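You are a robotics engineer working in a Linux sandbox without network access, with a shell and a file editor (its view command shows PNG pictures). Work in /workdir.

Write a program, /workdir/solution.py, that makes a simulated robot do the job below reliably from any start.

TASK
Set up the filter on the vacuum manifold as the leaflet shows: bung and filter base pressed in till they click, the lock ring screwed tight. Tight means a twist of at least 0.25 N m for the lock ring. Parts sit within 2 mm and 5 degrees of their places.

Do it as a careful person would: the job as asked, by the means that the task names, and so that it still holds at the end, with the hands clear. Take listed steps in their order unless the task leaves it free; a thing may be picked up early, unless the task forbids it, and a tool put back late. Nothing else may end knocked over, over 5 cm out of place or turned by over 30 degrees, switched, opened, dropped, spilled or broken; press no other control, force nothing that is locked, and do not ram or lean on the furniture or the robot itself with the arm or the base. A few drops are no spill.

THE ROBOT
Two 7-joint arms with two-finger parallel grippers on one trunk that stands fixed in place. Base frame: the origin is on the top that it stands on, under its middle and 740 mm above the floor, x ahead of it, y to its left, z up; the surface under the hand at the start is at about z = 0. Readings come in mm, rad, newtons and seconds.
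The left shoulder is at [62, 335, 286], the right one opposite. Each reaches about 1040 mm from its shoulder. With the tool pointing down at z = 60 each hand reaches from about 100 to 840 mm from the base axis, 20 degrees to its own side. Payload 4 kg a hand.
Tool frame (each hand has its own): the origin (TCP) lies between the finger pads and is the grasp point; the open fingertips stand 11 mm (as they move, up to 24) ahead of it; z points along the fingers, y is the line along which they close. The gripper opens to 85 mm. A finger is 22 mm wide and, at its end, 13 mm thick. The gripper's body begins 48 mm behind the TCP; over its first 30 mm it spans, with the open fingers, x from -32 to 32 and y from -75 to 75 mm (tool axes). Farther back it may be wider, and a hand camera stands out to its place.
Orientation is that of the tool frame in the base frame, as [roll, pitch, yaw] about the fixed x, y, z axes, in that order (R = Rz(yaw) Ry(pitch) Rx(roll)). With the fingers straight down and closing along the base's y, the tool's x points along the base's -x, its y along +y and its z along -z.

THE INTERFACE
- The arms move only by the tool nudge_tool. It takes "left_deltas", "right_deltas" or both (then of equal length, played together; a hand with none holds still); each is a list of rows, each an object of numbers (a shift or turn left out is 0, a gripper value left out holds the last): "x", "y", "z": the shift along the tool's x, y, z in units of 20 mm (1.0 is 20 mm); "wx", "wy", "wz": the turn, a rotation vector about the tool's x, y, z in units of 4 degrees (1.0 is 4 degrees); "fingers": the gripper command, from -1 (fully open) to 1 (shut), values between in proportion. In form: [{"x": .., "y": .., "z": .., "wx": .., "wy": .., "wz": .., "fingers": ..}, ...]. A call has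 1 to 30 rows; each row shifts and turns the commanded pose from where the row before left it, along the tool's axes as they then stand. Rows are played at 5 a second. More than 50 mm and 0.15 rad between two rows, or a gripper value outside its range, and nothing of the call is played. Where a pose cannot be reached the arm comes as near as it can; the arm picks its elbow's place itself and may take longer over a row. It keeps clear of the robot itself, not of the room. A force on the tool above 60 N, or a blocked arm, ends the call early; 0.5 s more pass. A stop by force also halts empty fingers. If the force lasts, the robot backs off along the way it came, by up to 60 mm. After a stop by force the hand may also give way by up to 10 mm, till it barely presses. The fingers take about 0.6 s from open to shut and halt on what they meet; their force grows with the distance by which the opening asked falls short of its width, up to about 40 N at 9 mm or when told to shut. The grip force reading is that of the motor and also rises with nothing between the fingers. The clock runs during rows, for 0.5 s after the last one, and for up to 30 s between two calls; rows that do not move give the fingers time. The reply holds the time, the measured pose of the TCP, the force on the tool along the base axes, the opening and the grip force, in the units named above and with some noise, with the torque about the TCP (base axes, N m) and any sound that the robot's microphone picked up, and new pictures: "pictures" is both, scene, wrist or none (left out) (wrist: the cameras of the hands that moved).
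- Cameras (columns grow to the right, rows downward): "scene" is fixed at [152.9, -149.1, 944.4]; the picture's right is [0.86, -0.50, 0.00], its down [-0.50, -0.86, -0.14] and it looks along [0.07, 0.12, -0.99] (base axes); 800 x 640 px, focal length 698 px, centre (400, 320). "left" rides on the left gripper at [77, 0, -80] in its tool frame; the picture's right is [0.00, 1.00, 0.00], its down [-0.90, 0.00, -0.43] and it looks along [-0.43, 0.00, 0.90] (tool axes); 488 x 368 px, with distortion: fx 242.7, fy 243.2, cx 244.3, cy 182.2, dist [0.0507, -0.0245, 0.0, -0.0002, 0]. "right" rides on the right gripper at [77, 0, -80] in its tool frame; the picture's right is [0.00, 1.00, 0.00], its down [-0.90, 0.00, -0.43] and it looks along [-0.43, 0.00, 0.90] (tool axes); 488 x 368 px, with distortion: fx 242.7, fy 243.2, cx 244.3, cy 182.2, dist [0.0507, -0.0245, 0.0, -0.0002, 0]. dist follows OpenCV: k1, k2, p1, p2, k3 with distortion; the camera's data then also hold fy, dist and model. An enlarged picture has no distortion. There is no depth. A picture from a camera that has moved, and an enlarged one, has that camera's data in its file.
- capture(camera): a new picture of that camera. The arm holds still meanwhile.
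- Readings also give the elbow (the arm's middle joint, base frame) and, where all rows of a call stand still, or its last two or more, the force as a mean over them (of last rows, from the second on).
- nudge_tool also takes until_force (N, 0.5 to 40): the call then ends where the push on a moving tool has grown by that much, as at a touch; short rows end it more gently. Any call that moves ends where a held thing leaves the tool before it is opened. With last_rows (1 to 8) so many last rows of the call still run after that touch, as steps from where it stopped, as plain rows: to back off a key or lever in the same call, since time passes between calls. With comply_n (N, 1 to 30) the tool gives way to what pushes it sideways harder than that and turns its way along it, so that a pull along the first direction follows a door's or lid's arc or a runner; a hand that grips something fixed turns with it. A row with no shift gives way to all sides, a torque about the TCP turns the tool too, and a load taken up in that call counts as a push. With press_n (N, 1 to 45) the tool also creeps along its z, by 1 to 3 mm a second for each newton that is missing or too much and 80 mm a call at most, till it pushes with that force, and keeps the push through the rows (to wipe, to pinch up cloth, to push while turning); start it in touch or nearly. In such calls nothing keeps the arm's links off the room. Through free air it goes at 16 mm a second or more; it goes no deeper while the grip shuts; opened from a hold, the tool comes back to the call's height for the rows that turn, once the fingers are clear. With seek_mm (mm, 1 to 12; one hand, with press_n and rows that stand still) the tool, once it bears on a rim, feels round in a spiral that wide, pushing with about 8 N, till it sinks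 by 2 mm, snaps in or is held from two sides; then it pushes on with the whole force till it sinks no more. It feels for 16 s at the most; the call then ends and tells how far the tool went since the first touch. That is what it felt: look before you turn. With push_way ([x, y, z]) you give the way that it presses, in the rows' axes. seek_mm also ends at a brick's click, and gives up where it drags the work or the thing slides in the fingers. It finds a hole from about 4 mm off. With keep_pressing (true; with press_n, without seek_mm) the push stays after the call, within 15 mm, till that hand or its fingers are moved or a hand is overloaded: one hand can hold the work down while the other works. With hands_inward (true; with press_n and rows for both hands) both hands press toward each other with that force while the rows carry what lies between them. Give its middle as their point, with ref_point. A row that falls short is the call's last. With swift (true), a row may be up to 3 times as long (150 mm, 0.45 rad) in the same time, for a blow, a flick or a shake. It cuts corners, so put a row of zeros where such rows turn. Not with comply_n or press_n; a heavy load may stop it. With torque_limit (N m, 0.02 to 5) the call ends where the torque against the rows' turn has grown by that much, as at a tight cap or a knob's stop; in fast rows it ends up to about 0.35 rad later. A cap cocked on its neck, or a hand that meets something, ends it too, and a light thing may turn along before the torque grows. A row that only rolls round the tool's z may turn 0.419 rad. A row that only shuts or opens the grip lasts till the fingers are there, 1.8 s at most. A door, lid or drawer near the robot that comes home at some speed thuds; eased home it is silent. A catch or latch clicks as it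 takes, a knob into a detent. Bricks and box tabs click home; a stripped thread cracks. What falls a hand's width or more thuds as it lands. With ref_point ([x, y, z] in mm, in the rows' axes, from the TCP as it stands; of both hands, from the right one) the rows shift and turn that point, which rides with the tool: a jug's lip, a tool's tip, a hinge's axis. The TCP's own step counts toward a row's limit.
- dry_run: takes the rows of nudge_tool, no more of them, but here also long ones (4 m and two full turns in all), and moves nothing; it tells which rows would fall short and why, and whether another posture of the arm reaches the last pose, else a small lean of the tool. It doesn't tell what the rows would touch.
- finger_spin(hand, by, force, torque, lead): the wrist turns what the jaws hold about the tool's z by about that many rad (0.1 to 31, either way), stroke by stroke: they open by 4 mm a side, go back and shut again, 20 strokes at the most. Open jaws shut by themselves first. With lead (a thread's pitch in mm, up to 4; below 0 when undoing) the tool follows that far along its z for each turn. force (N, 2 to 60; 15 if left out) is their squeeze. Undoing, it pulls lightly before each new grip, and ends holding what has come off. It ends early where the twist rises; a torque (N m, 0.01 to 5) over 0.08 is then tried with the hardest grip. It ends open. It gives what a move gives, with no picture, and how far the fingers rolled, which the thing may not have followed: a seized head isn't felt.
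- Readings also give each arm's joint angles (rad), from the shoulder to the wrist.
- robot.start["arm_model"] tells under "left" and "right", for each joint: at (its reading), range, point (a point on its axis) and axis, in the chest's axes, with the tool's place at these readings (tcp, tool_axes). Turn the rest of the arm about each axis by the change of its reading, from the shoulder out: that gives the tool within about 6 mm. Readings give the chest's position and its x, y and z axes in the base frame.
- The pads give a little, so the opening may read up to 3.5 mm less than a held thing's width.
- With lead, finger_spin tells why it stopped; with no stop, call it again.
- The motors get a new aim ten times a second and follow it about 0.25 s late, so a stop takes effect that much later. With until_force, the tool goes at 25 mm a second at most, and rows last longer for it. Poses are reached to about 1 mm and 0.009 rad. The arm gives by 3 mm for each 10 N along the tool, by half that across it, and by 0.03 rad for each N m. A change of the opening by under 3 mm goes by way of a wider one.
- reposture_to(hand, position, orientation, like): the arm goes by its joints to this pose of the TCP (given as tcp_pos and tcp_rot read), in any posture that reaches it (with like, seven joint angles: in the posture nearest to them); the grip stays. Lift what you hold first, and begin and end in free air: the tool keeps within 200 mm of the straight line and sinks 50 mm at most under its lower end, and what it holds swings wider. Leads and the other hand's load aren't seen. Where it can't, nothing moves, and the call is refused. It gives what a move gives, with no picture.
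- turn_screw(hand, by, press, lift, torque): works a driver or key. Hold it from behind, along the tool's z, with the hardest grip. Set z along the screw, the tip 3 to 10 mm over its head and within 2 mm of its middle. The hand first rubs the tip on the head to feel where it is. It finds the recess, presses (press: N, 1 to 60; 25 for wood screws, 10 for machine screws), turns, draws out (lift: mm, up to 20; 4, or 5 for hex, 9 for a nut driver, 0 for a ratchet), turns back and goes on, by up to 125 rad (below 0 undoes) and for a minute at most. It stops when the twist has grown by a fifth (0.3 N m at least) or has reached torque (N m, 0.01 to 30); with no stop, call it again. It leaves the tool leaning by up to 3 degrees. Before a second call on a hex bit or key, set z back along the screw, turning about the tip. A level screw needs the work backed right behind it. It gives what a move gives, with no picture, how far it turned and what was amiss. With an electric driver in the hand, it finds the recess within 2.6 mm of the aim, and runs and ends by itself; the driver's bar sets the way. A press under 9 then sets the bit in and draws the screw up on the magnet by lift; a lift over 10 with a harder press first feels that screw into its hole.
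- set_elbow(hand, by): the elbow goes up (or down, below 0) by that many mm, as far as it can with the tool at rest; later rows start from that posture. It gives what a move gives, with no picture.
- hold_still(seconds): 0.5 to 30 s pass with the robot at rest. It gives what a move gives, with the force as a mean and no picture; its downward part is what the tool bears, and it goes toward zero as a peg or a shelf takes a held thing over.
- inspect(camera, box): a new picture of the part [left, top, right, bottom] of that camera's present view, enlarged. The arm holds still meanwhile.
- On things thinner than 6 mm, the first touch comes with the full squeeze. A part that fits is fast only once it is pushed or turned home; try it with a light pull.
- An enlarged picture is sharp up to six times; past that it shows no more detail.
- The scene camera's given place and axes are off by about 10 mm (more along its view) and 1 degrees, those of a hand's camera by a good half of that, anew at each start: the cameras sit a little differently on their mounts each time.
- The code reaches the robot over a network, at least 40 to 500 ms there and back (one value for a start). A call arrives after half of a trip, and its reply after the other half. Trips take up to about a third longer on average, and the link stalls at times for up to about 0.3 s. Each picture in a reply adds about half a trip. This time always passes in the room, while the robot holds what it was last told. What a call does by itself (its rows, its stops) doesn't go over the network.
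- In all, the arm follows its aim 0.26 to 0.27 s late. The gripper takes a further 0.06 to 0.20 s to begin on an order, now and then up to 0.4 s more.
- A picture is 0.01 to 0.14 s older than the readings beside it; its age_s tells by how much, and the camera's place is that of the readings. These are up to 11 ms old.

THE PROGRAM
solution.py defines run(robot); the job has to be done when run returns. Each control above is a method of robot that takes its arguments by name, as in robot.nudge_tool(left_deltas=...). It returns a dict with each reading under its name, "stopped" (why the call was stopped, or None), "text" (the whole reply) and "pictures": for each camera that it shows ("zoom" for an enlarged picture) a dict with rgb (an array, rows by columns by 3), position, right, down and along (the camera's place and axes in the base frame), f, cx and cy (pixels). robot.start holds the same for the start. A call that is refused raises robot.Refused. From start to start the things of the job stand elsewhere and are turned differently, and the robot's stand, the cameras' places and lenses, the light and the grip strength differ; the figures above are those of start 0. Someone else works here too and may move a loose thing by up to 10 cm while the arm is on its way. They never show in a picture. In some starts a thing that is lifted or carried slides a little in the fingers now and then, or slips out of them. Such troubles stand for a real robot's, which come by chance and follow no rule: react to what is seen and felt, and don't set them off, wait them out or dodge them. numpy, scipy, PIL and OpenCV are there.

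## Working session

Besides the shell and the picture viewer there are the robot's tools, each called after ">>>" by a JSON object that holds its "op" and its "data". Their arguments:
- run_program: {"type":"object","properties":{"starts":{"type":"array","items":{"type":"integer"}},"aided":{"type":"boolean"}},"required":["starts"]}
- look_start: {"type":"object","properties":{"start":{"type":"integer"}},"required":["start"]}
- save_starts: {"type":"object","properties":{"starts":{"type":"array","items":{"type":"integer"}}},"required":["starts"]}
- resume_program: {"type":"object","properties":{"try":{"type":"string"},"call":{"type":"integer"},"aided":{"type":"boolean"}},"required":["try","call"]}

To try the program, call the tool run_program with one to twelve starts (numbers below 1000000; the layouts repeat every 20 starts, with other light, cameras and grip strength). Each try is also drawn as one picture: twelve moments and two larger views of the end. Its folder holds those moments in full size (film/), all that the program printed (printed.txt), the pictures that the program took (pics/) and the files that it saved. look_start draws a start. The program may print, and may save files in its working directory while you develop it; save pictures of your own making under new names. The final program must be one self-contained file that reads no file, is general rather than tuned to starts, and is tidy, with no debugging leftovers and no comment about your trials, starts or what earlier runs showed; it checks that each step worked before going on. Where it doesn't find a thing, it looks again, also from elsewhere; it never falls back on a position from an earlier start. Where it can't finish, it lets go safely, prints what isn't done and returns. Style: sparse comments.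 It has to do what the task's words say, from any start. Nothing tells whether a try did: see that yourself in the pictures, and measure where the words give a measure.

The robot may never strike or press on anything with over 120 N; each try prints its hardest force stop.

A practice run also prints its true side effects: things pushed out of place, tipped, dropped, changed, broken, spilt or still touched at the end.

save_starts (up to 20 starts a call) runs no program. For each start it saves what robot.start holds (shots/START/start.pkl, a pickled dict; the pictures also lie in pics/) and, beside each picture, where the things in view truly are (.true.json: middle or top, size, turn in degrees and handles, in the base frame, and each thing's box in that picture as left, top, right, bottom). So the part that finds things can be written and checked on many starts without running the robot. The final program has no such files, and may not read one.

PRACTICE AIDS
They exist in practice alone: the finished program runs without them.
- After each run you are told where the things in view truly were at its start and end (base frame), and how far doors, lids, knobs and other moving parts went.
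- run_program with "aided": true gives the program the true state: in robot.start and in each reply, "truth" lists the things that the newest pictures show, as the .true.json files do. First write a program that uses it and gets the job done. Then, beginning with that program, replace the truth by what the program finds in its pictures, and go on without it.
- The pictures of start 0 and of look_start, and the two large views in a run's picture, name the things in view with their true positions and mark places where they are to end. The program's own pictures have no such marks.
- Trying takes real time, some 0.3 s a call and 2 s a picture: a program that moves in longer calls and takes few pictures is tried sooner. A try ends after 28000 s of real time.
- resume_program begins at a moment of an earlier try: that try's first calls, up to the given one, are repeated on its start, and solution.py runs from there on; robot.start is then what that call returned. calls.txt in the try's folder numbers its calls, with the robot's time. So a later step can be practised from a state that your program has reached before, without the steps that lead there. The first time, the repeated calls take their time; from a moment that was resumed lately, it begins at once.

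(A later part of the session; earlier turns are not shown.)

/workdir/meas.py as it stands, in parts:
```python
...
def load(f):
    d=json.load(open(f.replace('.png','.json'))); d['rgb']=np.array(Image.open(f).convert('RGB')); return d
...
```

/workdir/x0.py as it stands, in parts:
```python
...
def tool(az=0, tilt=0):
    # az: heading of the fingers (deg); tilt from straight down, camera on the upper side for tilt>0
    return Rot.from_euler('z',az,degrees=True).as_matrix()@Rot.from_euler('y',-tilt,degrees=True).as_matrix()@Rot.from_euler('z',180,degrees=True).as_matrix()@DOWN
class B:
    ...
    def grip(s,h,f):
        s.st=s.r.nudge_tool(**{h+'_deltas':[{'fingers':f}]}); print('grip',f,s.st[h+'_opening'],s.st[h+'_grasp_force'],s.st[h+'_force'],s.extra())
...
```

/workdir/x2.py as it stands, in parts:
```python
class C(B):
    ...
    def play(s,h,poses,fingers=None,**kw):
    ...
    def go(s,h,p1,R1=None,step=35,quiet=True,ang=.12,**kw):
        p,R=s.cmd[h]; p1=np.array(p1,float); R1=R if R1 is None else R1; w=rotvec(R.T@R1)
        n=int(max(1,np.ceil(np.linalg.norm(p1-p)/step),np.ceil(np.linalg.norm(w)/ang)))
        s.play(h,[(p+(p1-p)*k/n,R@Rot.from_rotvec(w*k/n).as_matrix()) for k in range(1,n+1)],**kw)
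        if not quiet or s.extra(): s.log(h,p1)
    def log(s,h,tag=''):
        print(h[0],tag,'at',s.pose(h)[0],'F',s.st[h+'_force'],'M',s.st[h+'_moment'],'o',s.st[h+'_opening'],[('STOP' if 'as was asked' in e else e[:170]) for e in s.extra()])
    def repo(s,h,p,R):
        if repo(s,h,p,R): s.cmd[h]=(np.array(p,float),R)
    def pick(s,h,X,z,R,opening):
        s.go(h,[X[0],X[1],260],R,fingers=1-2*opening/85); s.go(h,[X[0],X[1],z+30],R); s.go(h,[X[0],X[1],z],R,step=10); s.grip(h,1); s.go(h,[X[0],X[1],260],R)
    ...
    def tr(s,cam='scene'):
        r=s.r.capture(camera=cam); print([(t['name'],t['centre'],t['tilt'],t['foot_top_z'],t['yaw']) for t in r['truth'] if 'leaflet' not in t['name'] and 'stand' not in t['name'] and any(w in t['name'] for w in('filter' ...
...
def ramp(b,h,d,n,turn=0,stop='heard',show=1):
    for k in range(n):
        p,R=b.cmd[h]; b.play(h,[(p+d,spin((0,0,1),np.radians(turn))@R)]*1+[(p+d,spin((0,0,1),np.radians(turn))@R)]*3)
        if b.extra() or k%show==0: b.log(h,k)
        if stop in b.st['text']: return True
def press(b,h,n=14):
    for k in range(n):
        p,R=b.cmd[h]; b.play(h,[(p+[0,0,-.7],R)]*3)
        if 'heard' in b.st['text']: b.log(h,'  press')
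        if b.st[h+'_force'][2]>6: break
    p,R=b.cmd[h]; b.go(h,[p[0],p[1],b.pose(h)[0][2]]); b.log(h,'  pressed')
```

```bash
cd /workdir; ls; ls runs; cat x0.py x1.py x2.py
```

```text
meas.py
mont.py
pics
runs
shots
solution.py
start0
t2.py
t3.py
t4.py
t_kin.py
tmp
x0.py
x1.py
x2.py
002_start1
003_start16
004_start16
005_start16
006_start16
007_start16
008_start16
009_start16
010_start16
011_start16
012_start16
013_start16
014_start16
import numpy as np, json, pickle
from scipy.spatial.transform import Rotation as Rot
from PIL import Image
np.set_printoptions(precision=2, suppress=True, linewidth=160)
DOWN=np.diag([-1.,1,-1])
def tool(az=0, tilt=0):
    # az: heading of the fingers (deg); tilt from straight down, camera on the upper side for tilt>0
    return Rot.from_euler('z',az,degrees=True).as_matrix()@Rot.from_euler('y',-tilt,degrees=True).as_matrix()@Rot.from_euler('z',180,degrees=True).as_matrix()@DOWN
class B:
    def __init__(s,robot): s.r=robot; s.st=robot.start
    def pose(s,h): return np.array(s.st[h+'_tcp_pos']), Rot.from_euler('xyz',s.st[h+'_tcp_rot']).as_matrix()
    def rows(s,p,R,p1,R1,step=35,ang=.12):
        w=Rot.from_matrix(R.T@R1).as_rotvec(); n=int(max(1,np.ceil(np.linalg.norm(p1-p)/step),np.ceil(np.linalg.norm(w)/ang)))
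        out=[]
        for k in range(n):
            Rk=R@Rot.from_rotvec(w*k/n).as_matrix(); d=Rk.T@(p1-p)/n/20; ww=np.degrees(w/n)/4
            out.append(dict(x=d[0],y=d[1],z=d[2],wx=ww[0],wy=ww[1],wz=ww[2]))
        return [{k:float(v) for k,v in r.items()} for r in out]
    def go(s,h,p1,R1=None,step=35,fingers=None,quiet=False,**kw):
        p,R=s.pose(h); p1=np.array(p1,float); R1=R if R1 is None else R1
        rows=s.rows(p,R,p1,R1,step)
        if fingers is not None: rows[0]['fingers']=fingers
        for i in range(0,len(rows),30):
            s.st=s.r.nudge_tool(**{h+'_deltas':rows[i:i+30]},**kw)
            if s.st['stopped']: break
        p,R=s.pose(h)
        if not quiet: print(h,'go',p1,'err',p-p1,np.degrees(Rot.from_matrix(R@R1.T).as_rotvec()),'F',s.st[h+'_force'],'q',s.st[h+'_joint angles'],s.st['stopped'],s.extra())
    def extra(s):
        return [l for l in s.st['text'].split('\n') if not l.startswith(('time','left_','right_','chest','left joints','right joints'))]
    def grip(s,h,f):
        s.st=s.r.nudge_tool(**{h+'_deltas':[{'fingers':f}]}); print('grip',f,s.st[h+'_opening'],s.st[h+'_grasp_force'],s.st[h+'_force'],s.extra())
    def zoom(s,h,X,size):
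        p,R=s.pose(h)
        if h=='scene': pass
        c=p+R@[77,0,-80]; A=R@np.array([[0,1,0],[-.903,0,-.43],[-.43,0,.903]]).T
        v=A.T@(np.array(X)-c); u=242.7*v[:2]/v[2]+[244.3,182.2]; hw=max(40.7,242.7*size/2/v[2]); hh=hw*.75
        r=s.r.inspect(camera=h,box=[int(max(0,u[0]-hw)),int(max(0,u[1]-hh)),int(min(488,u[0]+hw)),int(min(368,u[1]+hh))]); return r['pictures']['zoom']
def truth(st,name):
    return [t for t in st['truth'] if t['name']==name][0]
UP=np.array([0,0,1.])
def spin(axis, angle):
    x, y, z = axis
    K = np.array([[0, -z, y], [z, 0, -x], [-y, x, 0]])
    return np.eye(3) + np.sin(angle) * K + (1 - np.cos(angle)) * K @ K
def unit(v): return v/np.linalg.norm(v,axis=-1,keepdims=True)
def rotvec(R): return Rot.from_matrix(R).as_rotvec()
def wrap(a): return (a+np.pi)%(2*np.pi)-np.pi
class Chain:
    def __init__(self, model, chest):
        self.q0=np.array(model['at']); self.lo,self.hi=np.array(model['range']).T
        self.P=np.array(model['point'])+chest; self.A=unit(np.array(model['axis']))
        self.tcp=np.array(model['tcp'])+chest; self.Rt=Rot.from_matrix(np.array(model['tool_axes']).T).as_matrix()
        P,A,tcp,R=self.fk(np.zeros(7))
        self.sign=np.round(A[:,2]+A[:,1]); self.S=P[1]; self.upper,self.fore,self.hand=P[3,2]-P[1,2],P[5,2]-P[3,2],tcp[2]-P[5,2]; self.R0=R
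    def fk(self,q):
        R,t=np.eye(3),np.zeros(3); P,A=np.empty((7,3)),np.empty((7,3))
        for i in range(7):
            P[i],A[i]=R@self.P[i]+t,R@self.A[i]
            R=R@spin(self.A[i],q[i]-self.q0[i]); t=P[i]-R@self.P[i]
        return P,A,R@self.tcp+t,R@self.Rt
    def step(self,q,p,R,n=2):
        for _ in range(n):
            P,A,p0,R0=self.fk(q); J=np.vstack([np.cross(A,p0-P).T/1000,A.T])
            q=q+J.T@np.linalg.solve(J@J.T+1e-6*np.eye(6),np.r_[(p-p0)/1000,rotvec(R@R0.T)])
        return q
    def postures(self,p,R):
        W=p-self.hand*R[:,2]; d=np.linalg.norm(W-self.S); a,b=self.upper,self.fore
        c=(d*d-a*a-b*b)/(2*a*b)
        if abs(c)>=1: return []
        e=(W-self.S)/d; u=unit(UP-e*e[2]); v=np.cross(e,u); k=(d*d+a*a-b*b)/(2*d); out=[]
        for phi in np.radians(np.arange(-80,81,10)):
            E=self.S+k*e+np.sqrt(a*a-k*k)*(np.cos(phi)*u+np.sin(phi)*v)
            z=(E-self.S)/a; y=unit(np.cross(z,W-E)); R3=np.column_stack([np.cross(y,z),y,z])
            Rw=(R3@spin((0,1,0),np.arccos(c))).T@R@self.R0.T
            zyz=lambda M,s:[np.arctan2(s*M[1,2],s*M[0,2]),s*np.arccos(np.clip(M[2,2],-1,1)),np.arctan2(s*M[2,1],-s*M[2,0])]
            for s in (1,-1):
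                for t in (1,-1):
                    q=np.r_[zyz(R3,s),np.arccos(c),zyz(Rw,t)]*self.sign
                    if self.margin(q)>0: out.append(q)
        return out
    def margin(self,q): return min((q-self.lo).min(),(self.hi-q).min())
def repo(b,h,p,R):
    ch=Chain(b.r.start['arm_model'][h],np.array(b.r.start['chest position'])); q0=np.array(b.st[h+'_joint angles']); p=np.array(p,float)
    qs=[ch.step(q,p,R,3) for q in ch.postures(p,R)]; qs=[q for q in qs if ch.margin(q)>.05]
    qs.sort(key=lambda q:-ch.fk(q)[0][3,2]/100+.3*np.linalg.norm(q-q0)-3*min(ch.margin(q),.3))
    for q in qs[:4]:
        try:
            t=b.st['time']; b.st=b.r.reposture_to(hand=h,position=p.tolist(),orientation=Rot.from_matrix(R).as_euler('xyz').tolist(),like=q.tolist())
            print('repo',h,p,'dt',round(b.st['time']-t,1),'err',b.pose(h)[0]-p,'q',q,'dq',np.array(b.st[h+'_joint angles'])-q,b.extra()); return True
        except b.r.Refused as e: print('refused',e)
    print('no posture',h,p,len(qs)); return False
class C(B):
    def __init__(s,robot):
        B.__init__(s,robot); s.cmd={h:s.pose(h) for h in('left','right')}
    def play(s,h,poses,fingers=None,**kw):
        p,R=s.cmd[h]; rows=[]
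        for p1,R1 in poses:
            d=R.T@(p1-p)/20; w=np.degrees(rotvec(R.T@R1))/4; rows.append(dict(zip(('x','y','z','wx','wy','wz'),map(float,np.r_[d,w])))); p,R=p1,R1
        if fingers is not None: rows[0]['fingers']=fingers
        for i in range(0,len(rows),30):
            s.st=s.r.nudge_tool(**{h+'_deltas':rows[i:i+30]},**kw)
            if s.st['stopped']: break
        s.cmd[h]=(p,R)
        if s.st['stopped'] or 'press_n' in kw or 'comply_n' in kw: s.cmd[h]=s.pose(h)
    def go(s,h,p1,R1=None,step=35,quiet=True,ang=.12,**kw):
        p,R=s.cmd[h]; p1=np.array(p1,float); R1=R if R1 is None else R1; w=rotvec(R.T@R1)
        n=int(max(1,np.ceil(np.linalg.norm(p1-p)/step),np.ceil(np.linalg.norm(w)/ang)))
        s.play(h,[(p+(p1-p)*k/n,R@Rot.from_rotvec(w*k/n).as_matrix()) for k in range(1,n+1)],**kw)
        if not quiet or s.extra(): s.log(h,p1)
    def log(s,h,tag=''):
        print(h[0],tag,'at',s.pose(h)[0],'F',s.st[h+'_force'],'M',s.st[h+'_moment'],'o',s.st[h+'_opening'],[('STOP' if 'as was asked' in e else e[:170]) for e in s.extra()])
    def repo(s,h,p,R):
        if repo(s,h,p,R): s.cmd[h]=(np.array(p,float),R)
    def pick(s,h,X,z,R,opening):
        s.go(h,[X[0],X[1],260],R,fingers=1-2*opening/85); s.go(h,[X[0],X[1],z+30],R); s.go(h,[X[0],X[1],z],R,step=10); s.grip(h,1); s.go(h,[X[0],X[1],260],R)
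    def creep(s,h,z1,fmax,step=1):
        p,R=s.cmd[h]
        for z in np.arange(p[2]-step,z1-.01,-step):
            s.go(h,[p[0],p[1],z]); 
            if not s.extra(): print('   z',round(z,1),s.pose(h)[0],s.st[h+'_force'])
            if s.st[h+'_force'][2]>fmax or 'click' in s.st['text']: break
    def tr(s,cam='scene'):
        r=s.r.capture(camera=cam); print([(t['name'],t['centre'],t['tilt'],t['foot_top_z'],t['yaw']) for t in r['truth'] if 'leaflet' not in t['name'] and 'stand' not in t['name'] and any(w in t['name'] for w in('filter','bung','lock'))])
P=np.array([349.9,69.9])
def ramp(b,h,d,n,turn=0,stop='heard',show=1):
    for k in range(n):
        p,R=b.cmd[h]; b.play(h,[(p+d,spin((0,0,1),np.radians(turn))@R)]*1+[(p+d,spin((0,0,1),np.radians(turn))@R)]*3)
        if b.extra() or k%show==0: b.log(h,k)
        if stop in b.st['text']: return True
def press(b,h,n=14):
    for k in range(n):
        p,R=b.cmd[h]; b.play(h,[(p+[0,0,-.7],R)]*3)
        if 'heard' in b.st['text']: b.log(h,'  press')
        if b.st[h+'_force'][2]>6: break
    p,R=b.cmd[h]; b.go(h,[p[0],p[1],b.pose(h)[0][2]]); b.log(h,'  pressed')
```

```bash
cd /workdir; tail -n 80 solution.py; cat t3.py; cat mont.py meas.py
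```

```text
            E=self.S+k*e+np.sqrt(a*a-k*k)*(np.cos(phi)*u+np.sin(phi)*v)
            z=(E-self.S)/a; y=unit(np.cross(z,W-E)); R3=np.column_stack([np.cross(y,z),y,z])
            Rw=(R3@spin((0,1,0),np.arccos(c))).T@R@self.R0.T
            zyz=lambda M,s:[np.arctan2(s*M[1,2],s*M[0,2]),s*np.arccos(np.clip(M[2,2],-1,1)),np.arctan2(s*M[2,1],-s*M[2,0])]
            for s in (1,-1):
                for t in (1,-1):
                    q=np.r_[zyz(R3,s),np.arccos(c),zyz(Rw,t)]*self.sign
                    if self.margin(q)>0: out.append(q)
        return out
    def margin(self,q): return min((q-self.lo).min(),(self.hi-q).min())
def repo(b,h,p,R):
    ch=Chain(b.r.start['arm_model'][h],np.array(b.r.start['chest position'])); q0=np.array(b.st[h+'_joint angles']); p=np.array(p,float)
    qs=[ch.step(q,p,R,3) for q in ch.postures(p,R)]; qs=[q for q in qs if ch.margin(q)>.05]
    qs.sort(key=lambda q:-ch.fk(q)[0][3,2]/100+.3*np.linalg.norm(q-q0)-3*min(ch.margin(q),.3))
    for q in qs[:4]:
        try:
            t=b.st['time']; b.st=b.r.reposture_to(hand=h,position=p.tolist(),orientation=Rot.from_matrix(R).as_euler('xyz').tolist(),like=q.tolist())
            print('repo',h,p,'dt',round(b.st['time']-t,1),'err',b.pose(h)[0]-p,'q',q,'dq',np.array(b.st[h+'_joint angles'])-q,b.extra()); return True
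        except b.r.Refused as e: print('refused',e)
    print('no posture',h,p,len(qs)); return False
class C(B):
    def __init__(s,robot):
        B.__init__(s,robot); s.cmd={h:s.pose(h) for h in('left','right')}
    def play(s,h,poses,fingers=None,**kw):
        p,R=s.cmd[h]; rows=[]
        for p1,R1 in poses:
            d=R.T@(p1-p)/20; w=np.degrees(rotvec(R.T@R1))/4; rows.append(dict(zip(('x','y','z','wx','wy','wz'),map(float,np.r_[d,w])))); p,R=p1,R1
        if fingers is not None: rows[0]['fingers']=fingers
        for i in range(0,len(rows),30):
            s.st=s.r.nudge_tool(**{h+'_deltas':rows[i:i+30]},**kw)
            if s.st['stopped']: break
        s.cmd[h]=(p,R)
        if s.st['stopped'] or 'press_n' in kw or 'comply_n' in kw: s.cmd[h]=s.pose(h)
    def go(s,h,p1,R1=None,step=35,quiet=True,ang=.12,**kw):
        p,R=s.cmd[h]; p1=np.array(p1,float); R1=R if R1 is None else R1; w=rotvec(R.T@R1)
        n=int(max(1,np.ceil(np.linalg.norm(p1-p)/step),np.ceil(np.linalg.norm(w)/ang)))
        s.play(h,[(p+(p1-p)*k/n,R@Rot.from_rotvec(w*k/n).as_matrix()) for k in range(1,n+1)],**kw)
        if not quiet or s.extra(): s.log(h,p1)
    def log(s,h,tag=''):
        print(h[0],tag,'at',s.pose(h)[0],'F',s.st[h+'_force'],'M',s.st[h+'_moment'],'o',s.st[h+'_opening'],[('STOP' if 'as was asked' in e else e[:170]) for e in s.extra()])
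    def repo(s,h,p,R):
        if repo(s,h,p,R): s.cmd[h]=(np.array(p,float),R)
    def pick(s,h,X,z,R,opening):
        s.go(h,[X[0],X[1],260],R,fingers=1-2*opening/85); s.go(h,[X[0],X[1],z+30],R); s.go(h,[X[0],X[1],z],R,step=10); s.grip(h,1); s.go(h,[X[0],X[1],260],R)
    def creep(s,h,z1,fmax,step=1):
        p,R=s.cmd[h]
        for z in np.arange(p[2]-step,z1-.01,-step):
            s.go(h,[p[0],p[1],z]); 
            if not s.extra(): print('   z',round(z,1),s.pose(h)[0],s.st[h+'_force'])
            if s.st[h+'_force'][2]>fmax or 'click' in s.st['text']: break
    def tr(s,cam='scene'):
        r=s.r.capture(camera=cam); print([(t['name'],t['centre'],t['tilt'],t['foot_top_z'],t['yaw']) for t in r['truth'] if 'leaflet' not in t['name'] and 'stand' not in t['name'] and any(w in t['name'] for w in('filter','bung','lock'))])
P=np.array([349.9,69.9])
def ramp(b,h,d,n,turn=0,stop='heard',show=1):
    for k in range(n):
        p,R=b.cmd[h]; b.play(h,[(p+d,spin((0,0,1),np.radians(turn))@R)]*1+[(p+d,spin((0,0,1),np.radians(turn))@R)]*3)
        if b.extra() or k%show==0: b.log(h,k)
        if stop in b.st['text']: return True
def press(b,h,n=14):
    for k in range(n):
        p,R=b.cmd[h]; b.play(h,[(p+[0,0,-.7],R)]*3)
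        if 'heard' in b.st['text']: b.log(h,'  press')
        if b.st[h+'_force'][2]>6: break
    p,R=b.cmd[h]; b.go(h,[p[0],p[1],b.pose(h)[0][2]]); b.log(h,'  pressed')
def run(robot):
    b=C(robot); h='right'; R=tool(120,0)
    b.repo('left',[330,450,350],tool(225,0))
    b.repo(h,[300,70,280],R)
    b.pick(h,[208.2,182.4],42.5,R,55)
    b.go(h,[*P,260]); b.go(h,[*P,113]); b.go(h,[*P,92],step=3)
    press(b,h); p0,R0=b.cmd[h]
    print('twist'); ramp(b,h,[0,0,0],12,-.4); b.go(h,p0,R0,quiet=False)
    for up in (0,1.5,3,5,8):
        print('up',up); b.go(h,p0+[0,0,up],quiet=False); b.go(h,p0+[0,0,min(up,1)]); press(b,h)
    b.grip(h,-.3); b.go(h,[*P,260])
    b.pick(h,[246.6,9.6],72,R,70)
    b.go(h,[*P,260]); b.go(h,[*P,154]); b.go(h,[*P,128],step=3)
    press(b,h); p0,R0=b.cmd[h]
    print('twist'); ramp(b,h,[0,0,0],12,-.4); b.go(h,p0,R0,quiet=False)
    print('pull'); ramp(b,h,[0,0,.7],12,show=2); b.tr(h)
from meas import *; import glob; from mont import mont
from scipy.optimize import least_squares
from scipy.spatial.transform import Rotation as Rot
from scipy.ndimage import map_coordinates
np.set_printoptions(precision=2,suppress=True,linewidth=150)
f=sorted(glob.glob('runs/009_start16/pics/*zoom.png')); D=[load(a) for a in f]
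names=['port']*5+['bung']*5+['funnel']*5+['base']*5+['ring']*4+['disc']*5
def cam(d,fix):
    R=np.column_stack([d['right'],d['down'],d['along']]); return np.array(d['position'])+R@fix[:3],R@Rot.from_rotvec(fix[3:]/100).as_matrix()
def proj(d,fix,X):
    p,R=cam(d,fix); v=(X-p)@R; return v[...,:2]/v[...,2:]*d['f']+[d['cx']-.5,d['cy']-.5]
t=np.linspace(0,2*np.pi,90,endpoint=False)
def circ(c,r,z): return np.column_stack([c[0]+r*np.cos(t),c[1]+r*np.sin(t),np.full_like(t,z)])
def edges(d,fix,X,w):
    uv=proj(d,fix,X); tg=np.roll(uv,-1,0)-np.roll(uv,1,0); n=tg[:,::-1]*[1,-1]/np.linalg.norm(tg,axis=1)[:,None]
    s=np.arange(-w-1,w+1.01,.5); P=uv[:,None]+s[None,:,None]*n[:,None]
    im=cv2.GaussianBlur(d['rgb'].astype('f4'),(0,0),.8)
    pr=cv2.remap(im,P[...,0].astype('f4'),P[...,1].astype('f4'),cv2.INTER_CUBIC)
    g=np.linalg.norm(pr[:,2:]-pr[:,:-2],axis=2); k=g[:,1:-1].argmax(1)+1; i=np.arange(len(g))
    a,b,c=g[i,k-1],g[i,k],g[i,k+1]; ok=(b>=a)&(b>=c)&(b>4); off=s[1:-1][k]+.25*(a-c)/np.minimum(a-2*b+c,-1e-6)
    return uv+off[:,None]*n,n,ok
if __name__=='__main__':
    C={'bung':[208,183],'ring':[428,13],'base':[246,10],'funnel':[344,217],'disc':[312,-151]}
    M=[('bung',17,30),('base',23.2,72),('ring',20.3,21),('funnel',19.8,85)]
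    x=np.r_[np.zeros(6),np.ravel([[*C[n],r,z] for n,r,z in M])]
    for w in (30,20,12,8,4,3,2,2):
        E=[(d,j,*edges(d,x[:6],circ(x[6+4*j:],*x[8+4*j:10+4*j]),w)) for j,(n,_,_) in enumerate(M) for d,m in zip(D,names) if m==n]
        def res(x):
            r=[(((proj(d,x[:6],circ(x[6+4*j:],*x[8+4*j:10+4*j]))-e)*n).sum(1))[ok] for d,j,e,n,ok in E]
            return np.concatenate(r+[(x[8::4]-[m[1] for m in M])*(w>5)*30,(x[9::4]-[m[2] for m in M])*(w>5)*30])
        s=least_squares(res,x,loss='cauchy',f_scale=w/5); x=s.x; print(w,np.median(np.abs(s.fun)).round(3),x)
    np.save('tmp/fix16r.npy',x[:6])
    for d,j,e,n,ok in E: r=(((proj(d,x[:6],circ(x[6+4*j:],*x[8+4*j:10+4*j]))-e)*n).sum(1))[ok]; print(M[j][0],ok.sum(),np.median(np.abs(r)).round(2),end='; ')
import sys,glob
from PIL import Image, ImageDraw
def mont(files,cols,out='tmp/a.png',size=None):
    ims=[Image.open(f).convert('RGB') if isinstance(f,str) else Image.fromarray(f) for f in files]
    w,h=size or (max(i.size[0] for i in ims),max(i.size[1] for i in ims))
    im=Image.new('RGB',(w*cols,h*((len(ims)+cols-1)//cols)))
    for k,i in enumerate(ims):
        if size: i=i.resize(size)
        if isinstance(files[k],str): ImageDraw.Draw(i).text((3,3),files[k].split('/')[-1],fill=(255,255,0))
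        im.paste(i,((k%cols)*w,(k//cols)*h))
    im.save(out)
if __name__=='__main__':
    mont(sys.argv[2:],int(sys.argv[1]))
import json,numpy as np,cv2
from PIL import Image
def load(f):
    d=json.load(open(f.replace('.png','.json'))); d['rgb']=np.array(Image.open(f).convert('RGB')); return d
def rect(d,o,ex,ey,xr,yr,s,grid=20):
    # picture mapped on the plane o + a ex + b ey (b up)
    a,b=np.meshgrid(np.arange(xr[0],xr[1],1/s),np.arange(yr[1],yr[0],-1/s))
    X=np.array(o)+a[...,None]*np.array(ex)+b[...,None]*np.array(ey)-np.array(d['position'])
    z=X@np.array(d['along']);x=X@np.array(d['right'])/z;y=X@np.array(d['down'])/z
    if 'dist' in d: r=x*x+y*y;k=1+d['dist'][0]*r+d['dist'][1]*r*r;x=x*k;y=y*k
    im=cv2.remap(d['rgb'],(d['f']*x+d['cx']-.5).astype('f4'),(d.get('fy',d['f'])*y+d['cy']-.5).astype('f4'),cv2.INTER_CUBIC)
    ov=im.copy()
    for g in range(int(np.ceil(xr[0]/grid))*grid,xr[1],grid):
        u=int((g-xr[0])*s);cv2.line(ov,(u,0),(u,9999),(255,0,0),1);cv2.putText(im,str(g),(u+1,10),0,.33,(200,0,0))
    for g in range(int(np.ceil(yr[0]/grid))*grid,yr[1],grid):
        v=int((yr[1]-g)*s);cv2.line(ov,(0,v),(9999,v),(255,0,0),1);cv2.putText(im,str(g),(1,v-1),0,.33,(200,0,0))
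    return cv2.addWeighted(im,.75,ov,.25,0)
```

View /workdir/start0/pics/000_scene.png

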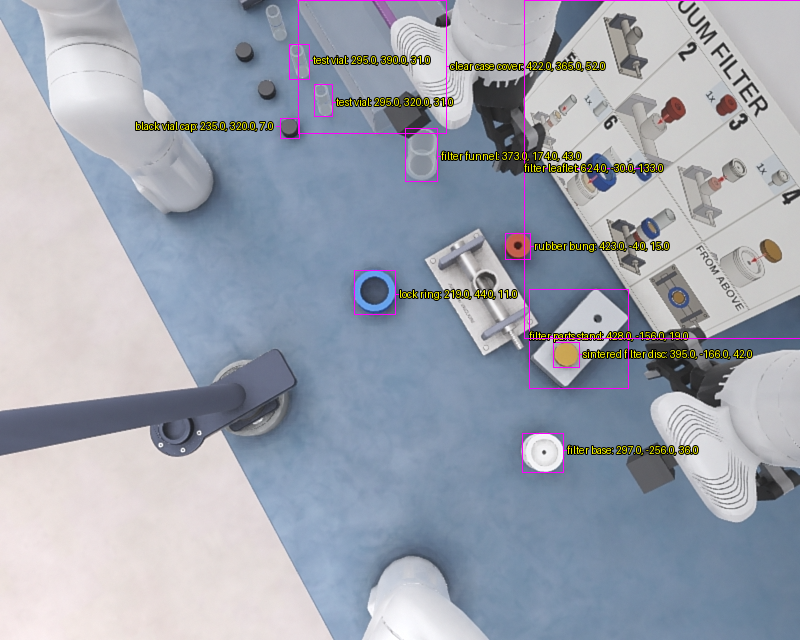

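```bash
cd /workdir; python3 - <<'E'
import pickle,json
for s in range(20):
    st=pickle.load(open(f'shots/{s}/start.pkl','rb'))
    import glob
    T=json.load(open(glob.glob(f'shots/{s}/pics/*scene.true.json')[0]))
    if s==0: print(json.dumps(T)[:2500]); print(st.keys())
E
```

```text
{"time_s": 0.0, "things": [{"name": "sintered filter disc", "centre": [395.0, -166.0, 42.0], "size": [32.0, 32.0, 8.0], "yaw": -74.0, "tilt": 0, "foot_top_z": [38.0, 46.0], "box": [553, 342, 579, 367]}, {"name": "filter funnel", "centre": [373.0, 174.0, 43.0], "size": [46.0, 46.0, 85.0], "yaw": -150.0, "tilt": 0, "foot_top_z": [0.0, 85.0], "box": [405, 128, 437, 181]}, {"name": "rubber bung", "centre": [423.0, -4.0, 15.0], "size": [34.0, 34.0, 30.0], "yaw": -34.0, "tilt": 0, "foot_top_z": [0.0, 30.0], "box": [505, 233, 530, 259]}, {"name": "filter base", "centre": [297.0, -256.0, 36.0], "size": [47.0, 47.0, 72.0], "yaw": -77.0, "tilt": 0, "foot_top_z": [0.0, 72.0], "box": [522, 433, 563, 472]}, {"name": "lock ring", "centre": [219.0, 44.0, 11.0], "size": [58.0, 58.0, 21.0], "yaw": 55.0, "tilt": 0, "foot_top_z": [0.0, 21.0], "box": [354, 270, 395, 314]}, {"name": "filter parts stand", "centre": [428.0, -156.0, 19.0], "size": [60.0, 130.0, 38.0], "yaw": -74.0, "tilt": 0, "foot_top_z": [0.0, 38.0], "box": [529, 289, 628, 388]}, {"name": "filter leaflet", "centre": [624.0, -30.0, 133.0], "size": [420.0, 193.0, 265.0], "yaw": -90.0, "tilt": 0, "foot_top_z": [0.0, 265.0], "box": [524, 0, 800, 338]}, {"name": "test vial", "centre": [295.0, 320.0, 31.0], "size": [20.0, 20.0, 62.0], "yaw": -90.0, "tilt": 0, "foot_top_z": [0.0, 62.0], "box": [314, 84, 332, 116]}, {"name": "clear case cover", "centre": [422.0, 365.0, 52.0], "size": [233.0, 165.0, 103.0], "yaw": -90.0, "tilt": 0, "foot_top_z": [0.0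, 103.0], "box": [298, 0, 446, 133]}, {"name": "black vial cap", "centre": [235.0, 320.0, 7.0], "size": [26.0, 26.0, 13.0], "yaw": -90.0, "tilt": 0, "foot_top_z": [0.0, 13.0], "box": [280, 118, 299, 138]}, {"name": "test vial", "centre": [295.0, 390.0, 31.0], "size": [20.0, 20.0, 62.0], "yaw": -90.0, "tilt": 0, "foot_top_z": [0.0, 62.0], "box": [289, 44, 309, 79]}]}
dict_keys(['stopped', 'text', 'time', 'left_tcp_pos', 'left_tcp_rot', 'left_force', 'left_moment', 'left_opening', 'left_grasp_force', 'left_joint angles', 'left_elbow', 'right_tcp_pos', 'right_tcp_rot', 'right_force', 'right_moment', 'right_opening', 'right_grasp_force', 'right_joint angles', 'right_elbow', 'chest position', 'chest axes', 'pictures', 'arm_model'])
```

```bash
cd /workdir; python3 - <<'E'
import json,glob
T=json.load(open(glob.glob('shots/16/pics/*scene.true.json')[0]))
for t in T['things']: print(t['name'],t['centre'],t['yaw'])
E
cat > e1.py <<'E'
def run(robot):
    b=C(robot); h='right'; R=tool(120,0)
    print([(t['name'],t['centre']) for t in robot.start['truth']])
    b.repo('left',[330,450,350],tool(225,0))
    b.repo(h,[300,70,280],R)
    b.pick(h,[208.2,182.4],42.5,R,55)
    b.go(h,[*P,260]); b.go(h,[*P,113]); b.go(h,[*P,92],step=3)
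    press(b,h)
    b.grip(h,-.3); b.go(h,[*P,260])
    b.pick(h,[246.6,9.6],72,R,70)
    b.go(h,[*P,260]); b.go(h,[*P,154]); b.go(h,[*P,128],step=3)
    press(b,h); b.grip(h,-.6); b.go(h,[*P,260])
    b.pick(h,[312,-151],65,R,55)
    b.go(h,[*P,260]); b.go(h,[*P,160]); b.go(h,[*P,150.5],step=3); b.log(h); b.grip(h,-.3); b.go(h,[*P,260])
    b.pick(h,[344,217],85,R,65)
    b.go(h,[*P,260]); b.go(h,[*P,220]); b.go(h,[*P,212],step=3); b.log(h); b.grip(h,-.6); b.go(h,[*P,290])
    b.tr()
E
cat x0.py x1.py x2.py e1.py > solution.py
```

```text
sintered filter disc [312.0, -151.0, 42.0] -64.0
filter funnel [344.0, 217.0, 43.0] -66.0
rubber bung [208.0, 183.0, 15.0] -78.0
filter base [246.0, 10.0, 36.0] -27.0
lock ring [428.0, 13.0, 11.0] 68.0
filter leaflet [588.0, 73.0, 133.0] -91.0
filter parts stand [343.0, -136.0, 19.0] -64.0
clear case cover [422.0, 465.0, 52.0] -90.0
test vial [295.0, 420.0, 31.0] -90.0
test vial [295.0, 490.0, 31.0] -90.0
black vial cap [235.0, 420.0, 7.0] -90.0
```

>>> {"op": "run_program", "data": {"starts": [36], "aided": true}}

```text
start 36: the program ran to its end; ended at 99 s after 59 calls; force stops 0; side effects: none; picture: runs/015_start36/film.png
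truly, at the start (base frame, mm): sintered filter disc middle [312.0, -151.0, 42.0], turned -64.0 degrees; filter funnel middle [344.0, 217.0, 43.0], turned -66.0 degrees; rubber bung middle [208.0, 183.0, 15.0], turned -78.0 degrees; filter base middle [246.0, 10.0, 36.0], turned -27.0 degrees; lock ring middle [428.0, 13.0, 11.0], turned 68.0 degrees; filter parts stand middle [343.0, -136.0, 19.0], turned -64.0 degrees; clear case cover middle [422.0, 465.0, 52.0], turned -90.0 degrees; test vial middle [295.0, 420.0, 31.0], turned -90.0 degrees; filter leaflet middle [588.0, 73.0, 133.0], turned -91.0 degrees; black vial cap middle [235.0, 420.0, 7.0], turned -90.0 degrees; test vial middle [295.0, 490.0, 31.0], turned -90.0 degrees; black vial cap middle [235.0, 490.0, 7.0], turned -90.0 degrees; test vial middle [295.0, 560.0, 31.0], turned -90.0 degrees
truly, at the end (base frame, mm): sintered filter disc middle [349.0, 69.0, 126.0], turned -65.0 degrees; filter funnel middle [349.0, 70.0, 169.0], turned -66.0 degrees; rubber bung middle [350.0, 70.0, 63.0], turned -78.0 degrees; filter base middle [350.0, 70.0, 90.0], turned -27.0 degrees; lock ring middle [428.0, 13.0, 11.0], turned 68.0 degrees; clear case cover middle [422.0, 465.0, 52.0], turned -90.0 degrees; filter leaflet middle [588.0, 73.0, 133.0], turned -91.0 degrees; test vial middle [295.0, 420.0, 31.0], turned -90.0 degrees; test vial middle [295.0, 490.0, 31.0], turned -90.0 degrees; test vial middle [295.0, 560.0, 31.0], turned -90.0 degrees; filter parts stand middle [343.0, -136.0, 19.0], turned -64.0 degrees; black vial cap middle [235.0, 420.0, 7.0], turned -90.0 degrees; black vial cap middle [235.0, 490.0, 7.0], turned -90.0 degrees; black vial cap middle [235.0, 560.0, 7.0], turned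 -90.0 degrees; test kit case middle [350.0, 740.0, 16.0], turned -90.0 degrees
[('sintered filter disc', [312.0, -151.0, 42.0]), ('filter funnel', [344.0, 217.0, 43.0]), ('rubber bung', [208.0, 183.0, 15.0]), ('filter base', [246.0, 10.0, 36.0]), ('lock ring', [428.0, 13.0, 11.0]), ('filter parts stand', [343.0, -136.0, 19.0]), ('clear case cover', [422.0, 465.0, 52.0]), ('test vial', [295.0, 420.0, 31.0]), ('filter leaflet', [588.0, 73.0, 133.0]), ('black vial cap', [235.0, 420.0, 7.0]), ('test vial', [295.0, 490.0, 31.0]), ('black vial cap', [235.0, 490.0, 7.0]), ('test vial', [295.0, 560.0, 31.0])]
repo left [330. 450. 350.] dt 3.9 err [-0.2  0.1 -0.2] q [ 0.86 -0.17  1.12  1.78  0.15  1.43  2.59] dq [-0.02  0.   -0.01  0.   -0.01 -0.    0.01] []
repo right [300.  70. 280.] dt 5.4 err [-0.6  0.4 -0.1] q [ 1.03  0.4   0.    1.44 -0.    1.3   1.07] dq [-0.04  0.01 -0.06 -0.01  0.02  0.01 -0.02] []
grip 1 33.3 29.1 [-0.4, 0.0, 0.0] []
r   press at [350.8  68.9  91.4] F [0.7, -2.2, 3.9] M [-0.02, 0.05, -0.03] o 33.3 ['heard: snap']
r   pressed at [350.8  69.   91.4] F [0.1, -1.3, 1.8] M [-0.08, 0.04, -0.03] o 33.3 []
grip -0.3 55.4 0.1 [0.4, 0.4, 0.5] []
grip 1 46.9 28.5 [-0.7, 0.4, 1.0] []
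r   press at [350.1  70.  126.3] F [0.3, -0.3, 4.0] M [0.0, -0.02, 0.03] o 46.9 ['heard: snap']
r   pressed at [349.9  69.9 126.3] F [2.2, 0.7, -2.9] M [0.04, -0.05, 0.04] o 46.9 []
grip -0.6 67.6 0.1 [-0.7, -0.1, 0.1] ['heard: pop']
grip 1 30.6 28.2 [0.4, 0.1, 0.4] []
r  at [349.   69.5 150.7] F [-0.4, -0.3, -0.3] M [-0.01, 0.03, -0.01] o 30.6 []
grip -0.3 55.6 0.0 [-0.2, 0.0, -0.1] []
grip 1 38.6 28.9 [-0.3, 0.7, -0.2] []
r  at [349.3  70.6 212.6] F [-0.2, -0.5, -0.8] M [0.0, 0.01, -0.01] o 38.6 []
grip -0.6 67.9 0.0 [0.2, 0.4, 0.5] []
[('sintered filter disc', [349.0, 69.0, 126.0], 0, [122.0, 130.0], -65.0), ('filter funnel', [349.0, 70.0, 169.0], 0, [126.0, 211.0], -66.0), ('rubber bung', [350.0, 70.0, 63.0], 0, [48.0, 78.0], -78.0), ('filter base', [350.0, 70.0, 90.0], 0, [54.0, 126.0], -27.0), ('lock ring', [428.0, 13.0, 11.0], 0, [0.0, 21.0], 68.0)]
```

```bash
cd /workdir; cut -c1-150 runs/015_start36/calls.txt
```

```text
1 3.9 s reposture_to
2 9.3 s reposture_to
3 11.0 s nudge_tool
4 13.0 s nudge_tool
5 14.4 s nudge_tool
6 16.3 s nudge_tool
7 18.5 s nudge_tool
8 20.4 s nudge_tool
9 22.2 s nudge_tool
10 24.4 s nudge_tool
11 25.8 s nudge_tool
12 27.2 s nudge_tool
13 28.5 s nudge_tool
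14 29.9 s nudge_tool
15 31.3 s nudge_tool
16 32.7 s nudge_tool
17 33.7 s nudge_tool
18 35.0 s nudge_tool
19 37.0 s nudge_tool
20 38.6 s nudge_tool
21 40.3 s nudge_tool
22 41.7 s nudge_tool
23 43.6 s nudge_tool
24 45.5 s nudge_tool
25 47.3 s nudge_tool
26 48.9 s nudge_tool
27 51.4 s nudge_tool
28 52.8 s nudge_tool
29 54.2 s nudge_tool
30 55.6 s nudge_tool
31 56.9 s nudge_tool
32 58.3 s nudge_tool
33 59.7 s nudge_tool
34 61.1 s nudge_tool
35 62.4 s nudge_tool
36 63.4 s nudge_tool
37 64.6 s nudge_tool
38 66.3 s nudge_tool
39 68.6 s nudge_tool
40 70.4 s nudge_tool
41 71.8 s nudge_tool
42 72.9 s nudge_tool
43 74.9 s nudge_tool
44 77.2 s nudge_tool
45 78.6 s nudge_tool
46 80.2 s nudge_tool
47 81.3 s nudge_tool
48 82.9 s nudge_tool
49 84.8 s nudge_tool
50 86.6 s nudge_tool
51 88.0 s nudge_tool
52 89.3 s nudge_tool
53 91.1 s nudge_tool
54 93.0 s nudge_tool
55 94.2 s nudge_tool
56 95.5 s nudge_tool
57 96.9 s nudge_tool
58 98.3 s nudge_tool
59 98.6 s capture
```

```bash
cd /workdir; cat > e1.py <<'E'
def run(robot):
    b=C(robot); h='right'
    b.log(h,'start'); print(robot.start['text'])
    b.play(h,[(b.cmd[h][0]+[0,0,1.],b.cmd[h][1])]*3); b.log(h,'up1')
    print('twist'); ramp(b,h,[0,0,0],20,-1.5); b.tr(h)
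    print('back'); ramp(b,h,[0,0,0],10,3); b.tr(h)
E
cat x0.py x1.py x2.py e1.py > solution.py
```

```text
(no output)
```

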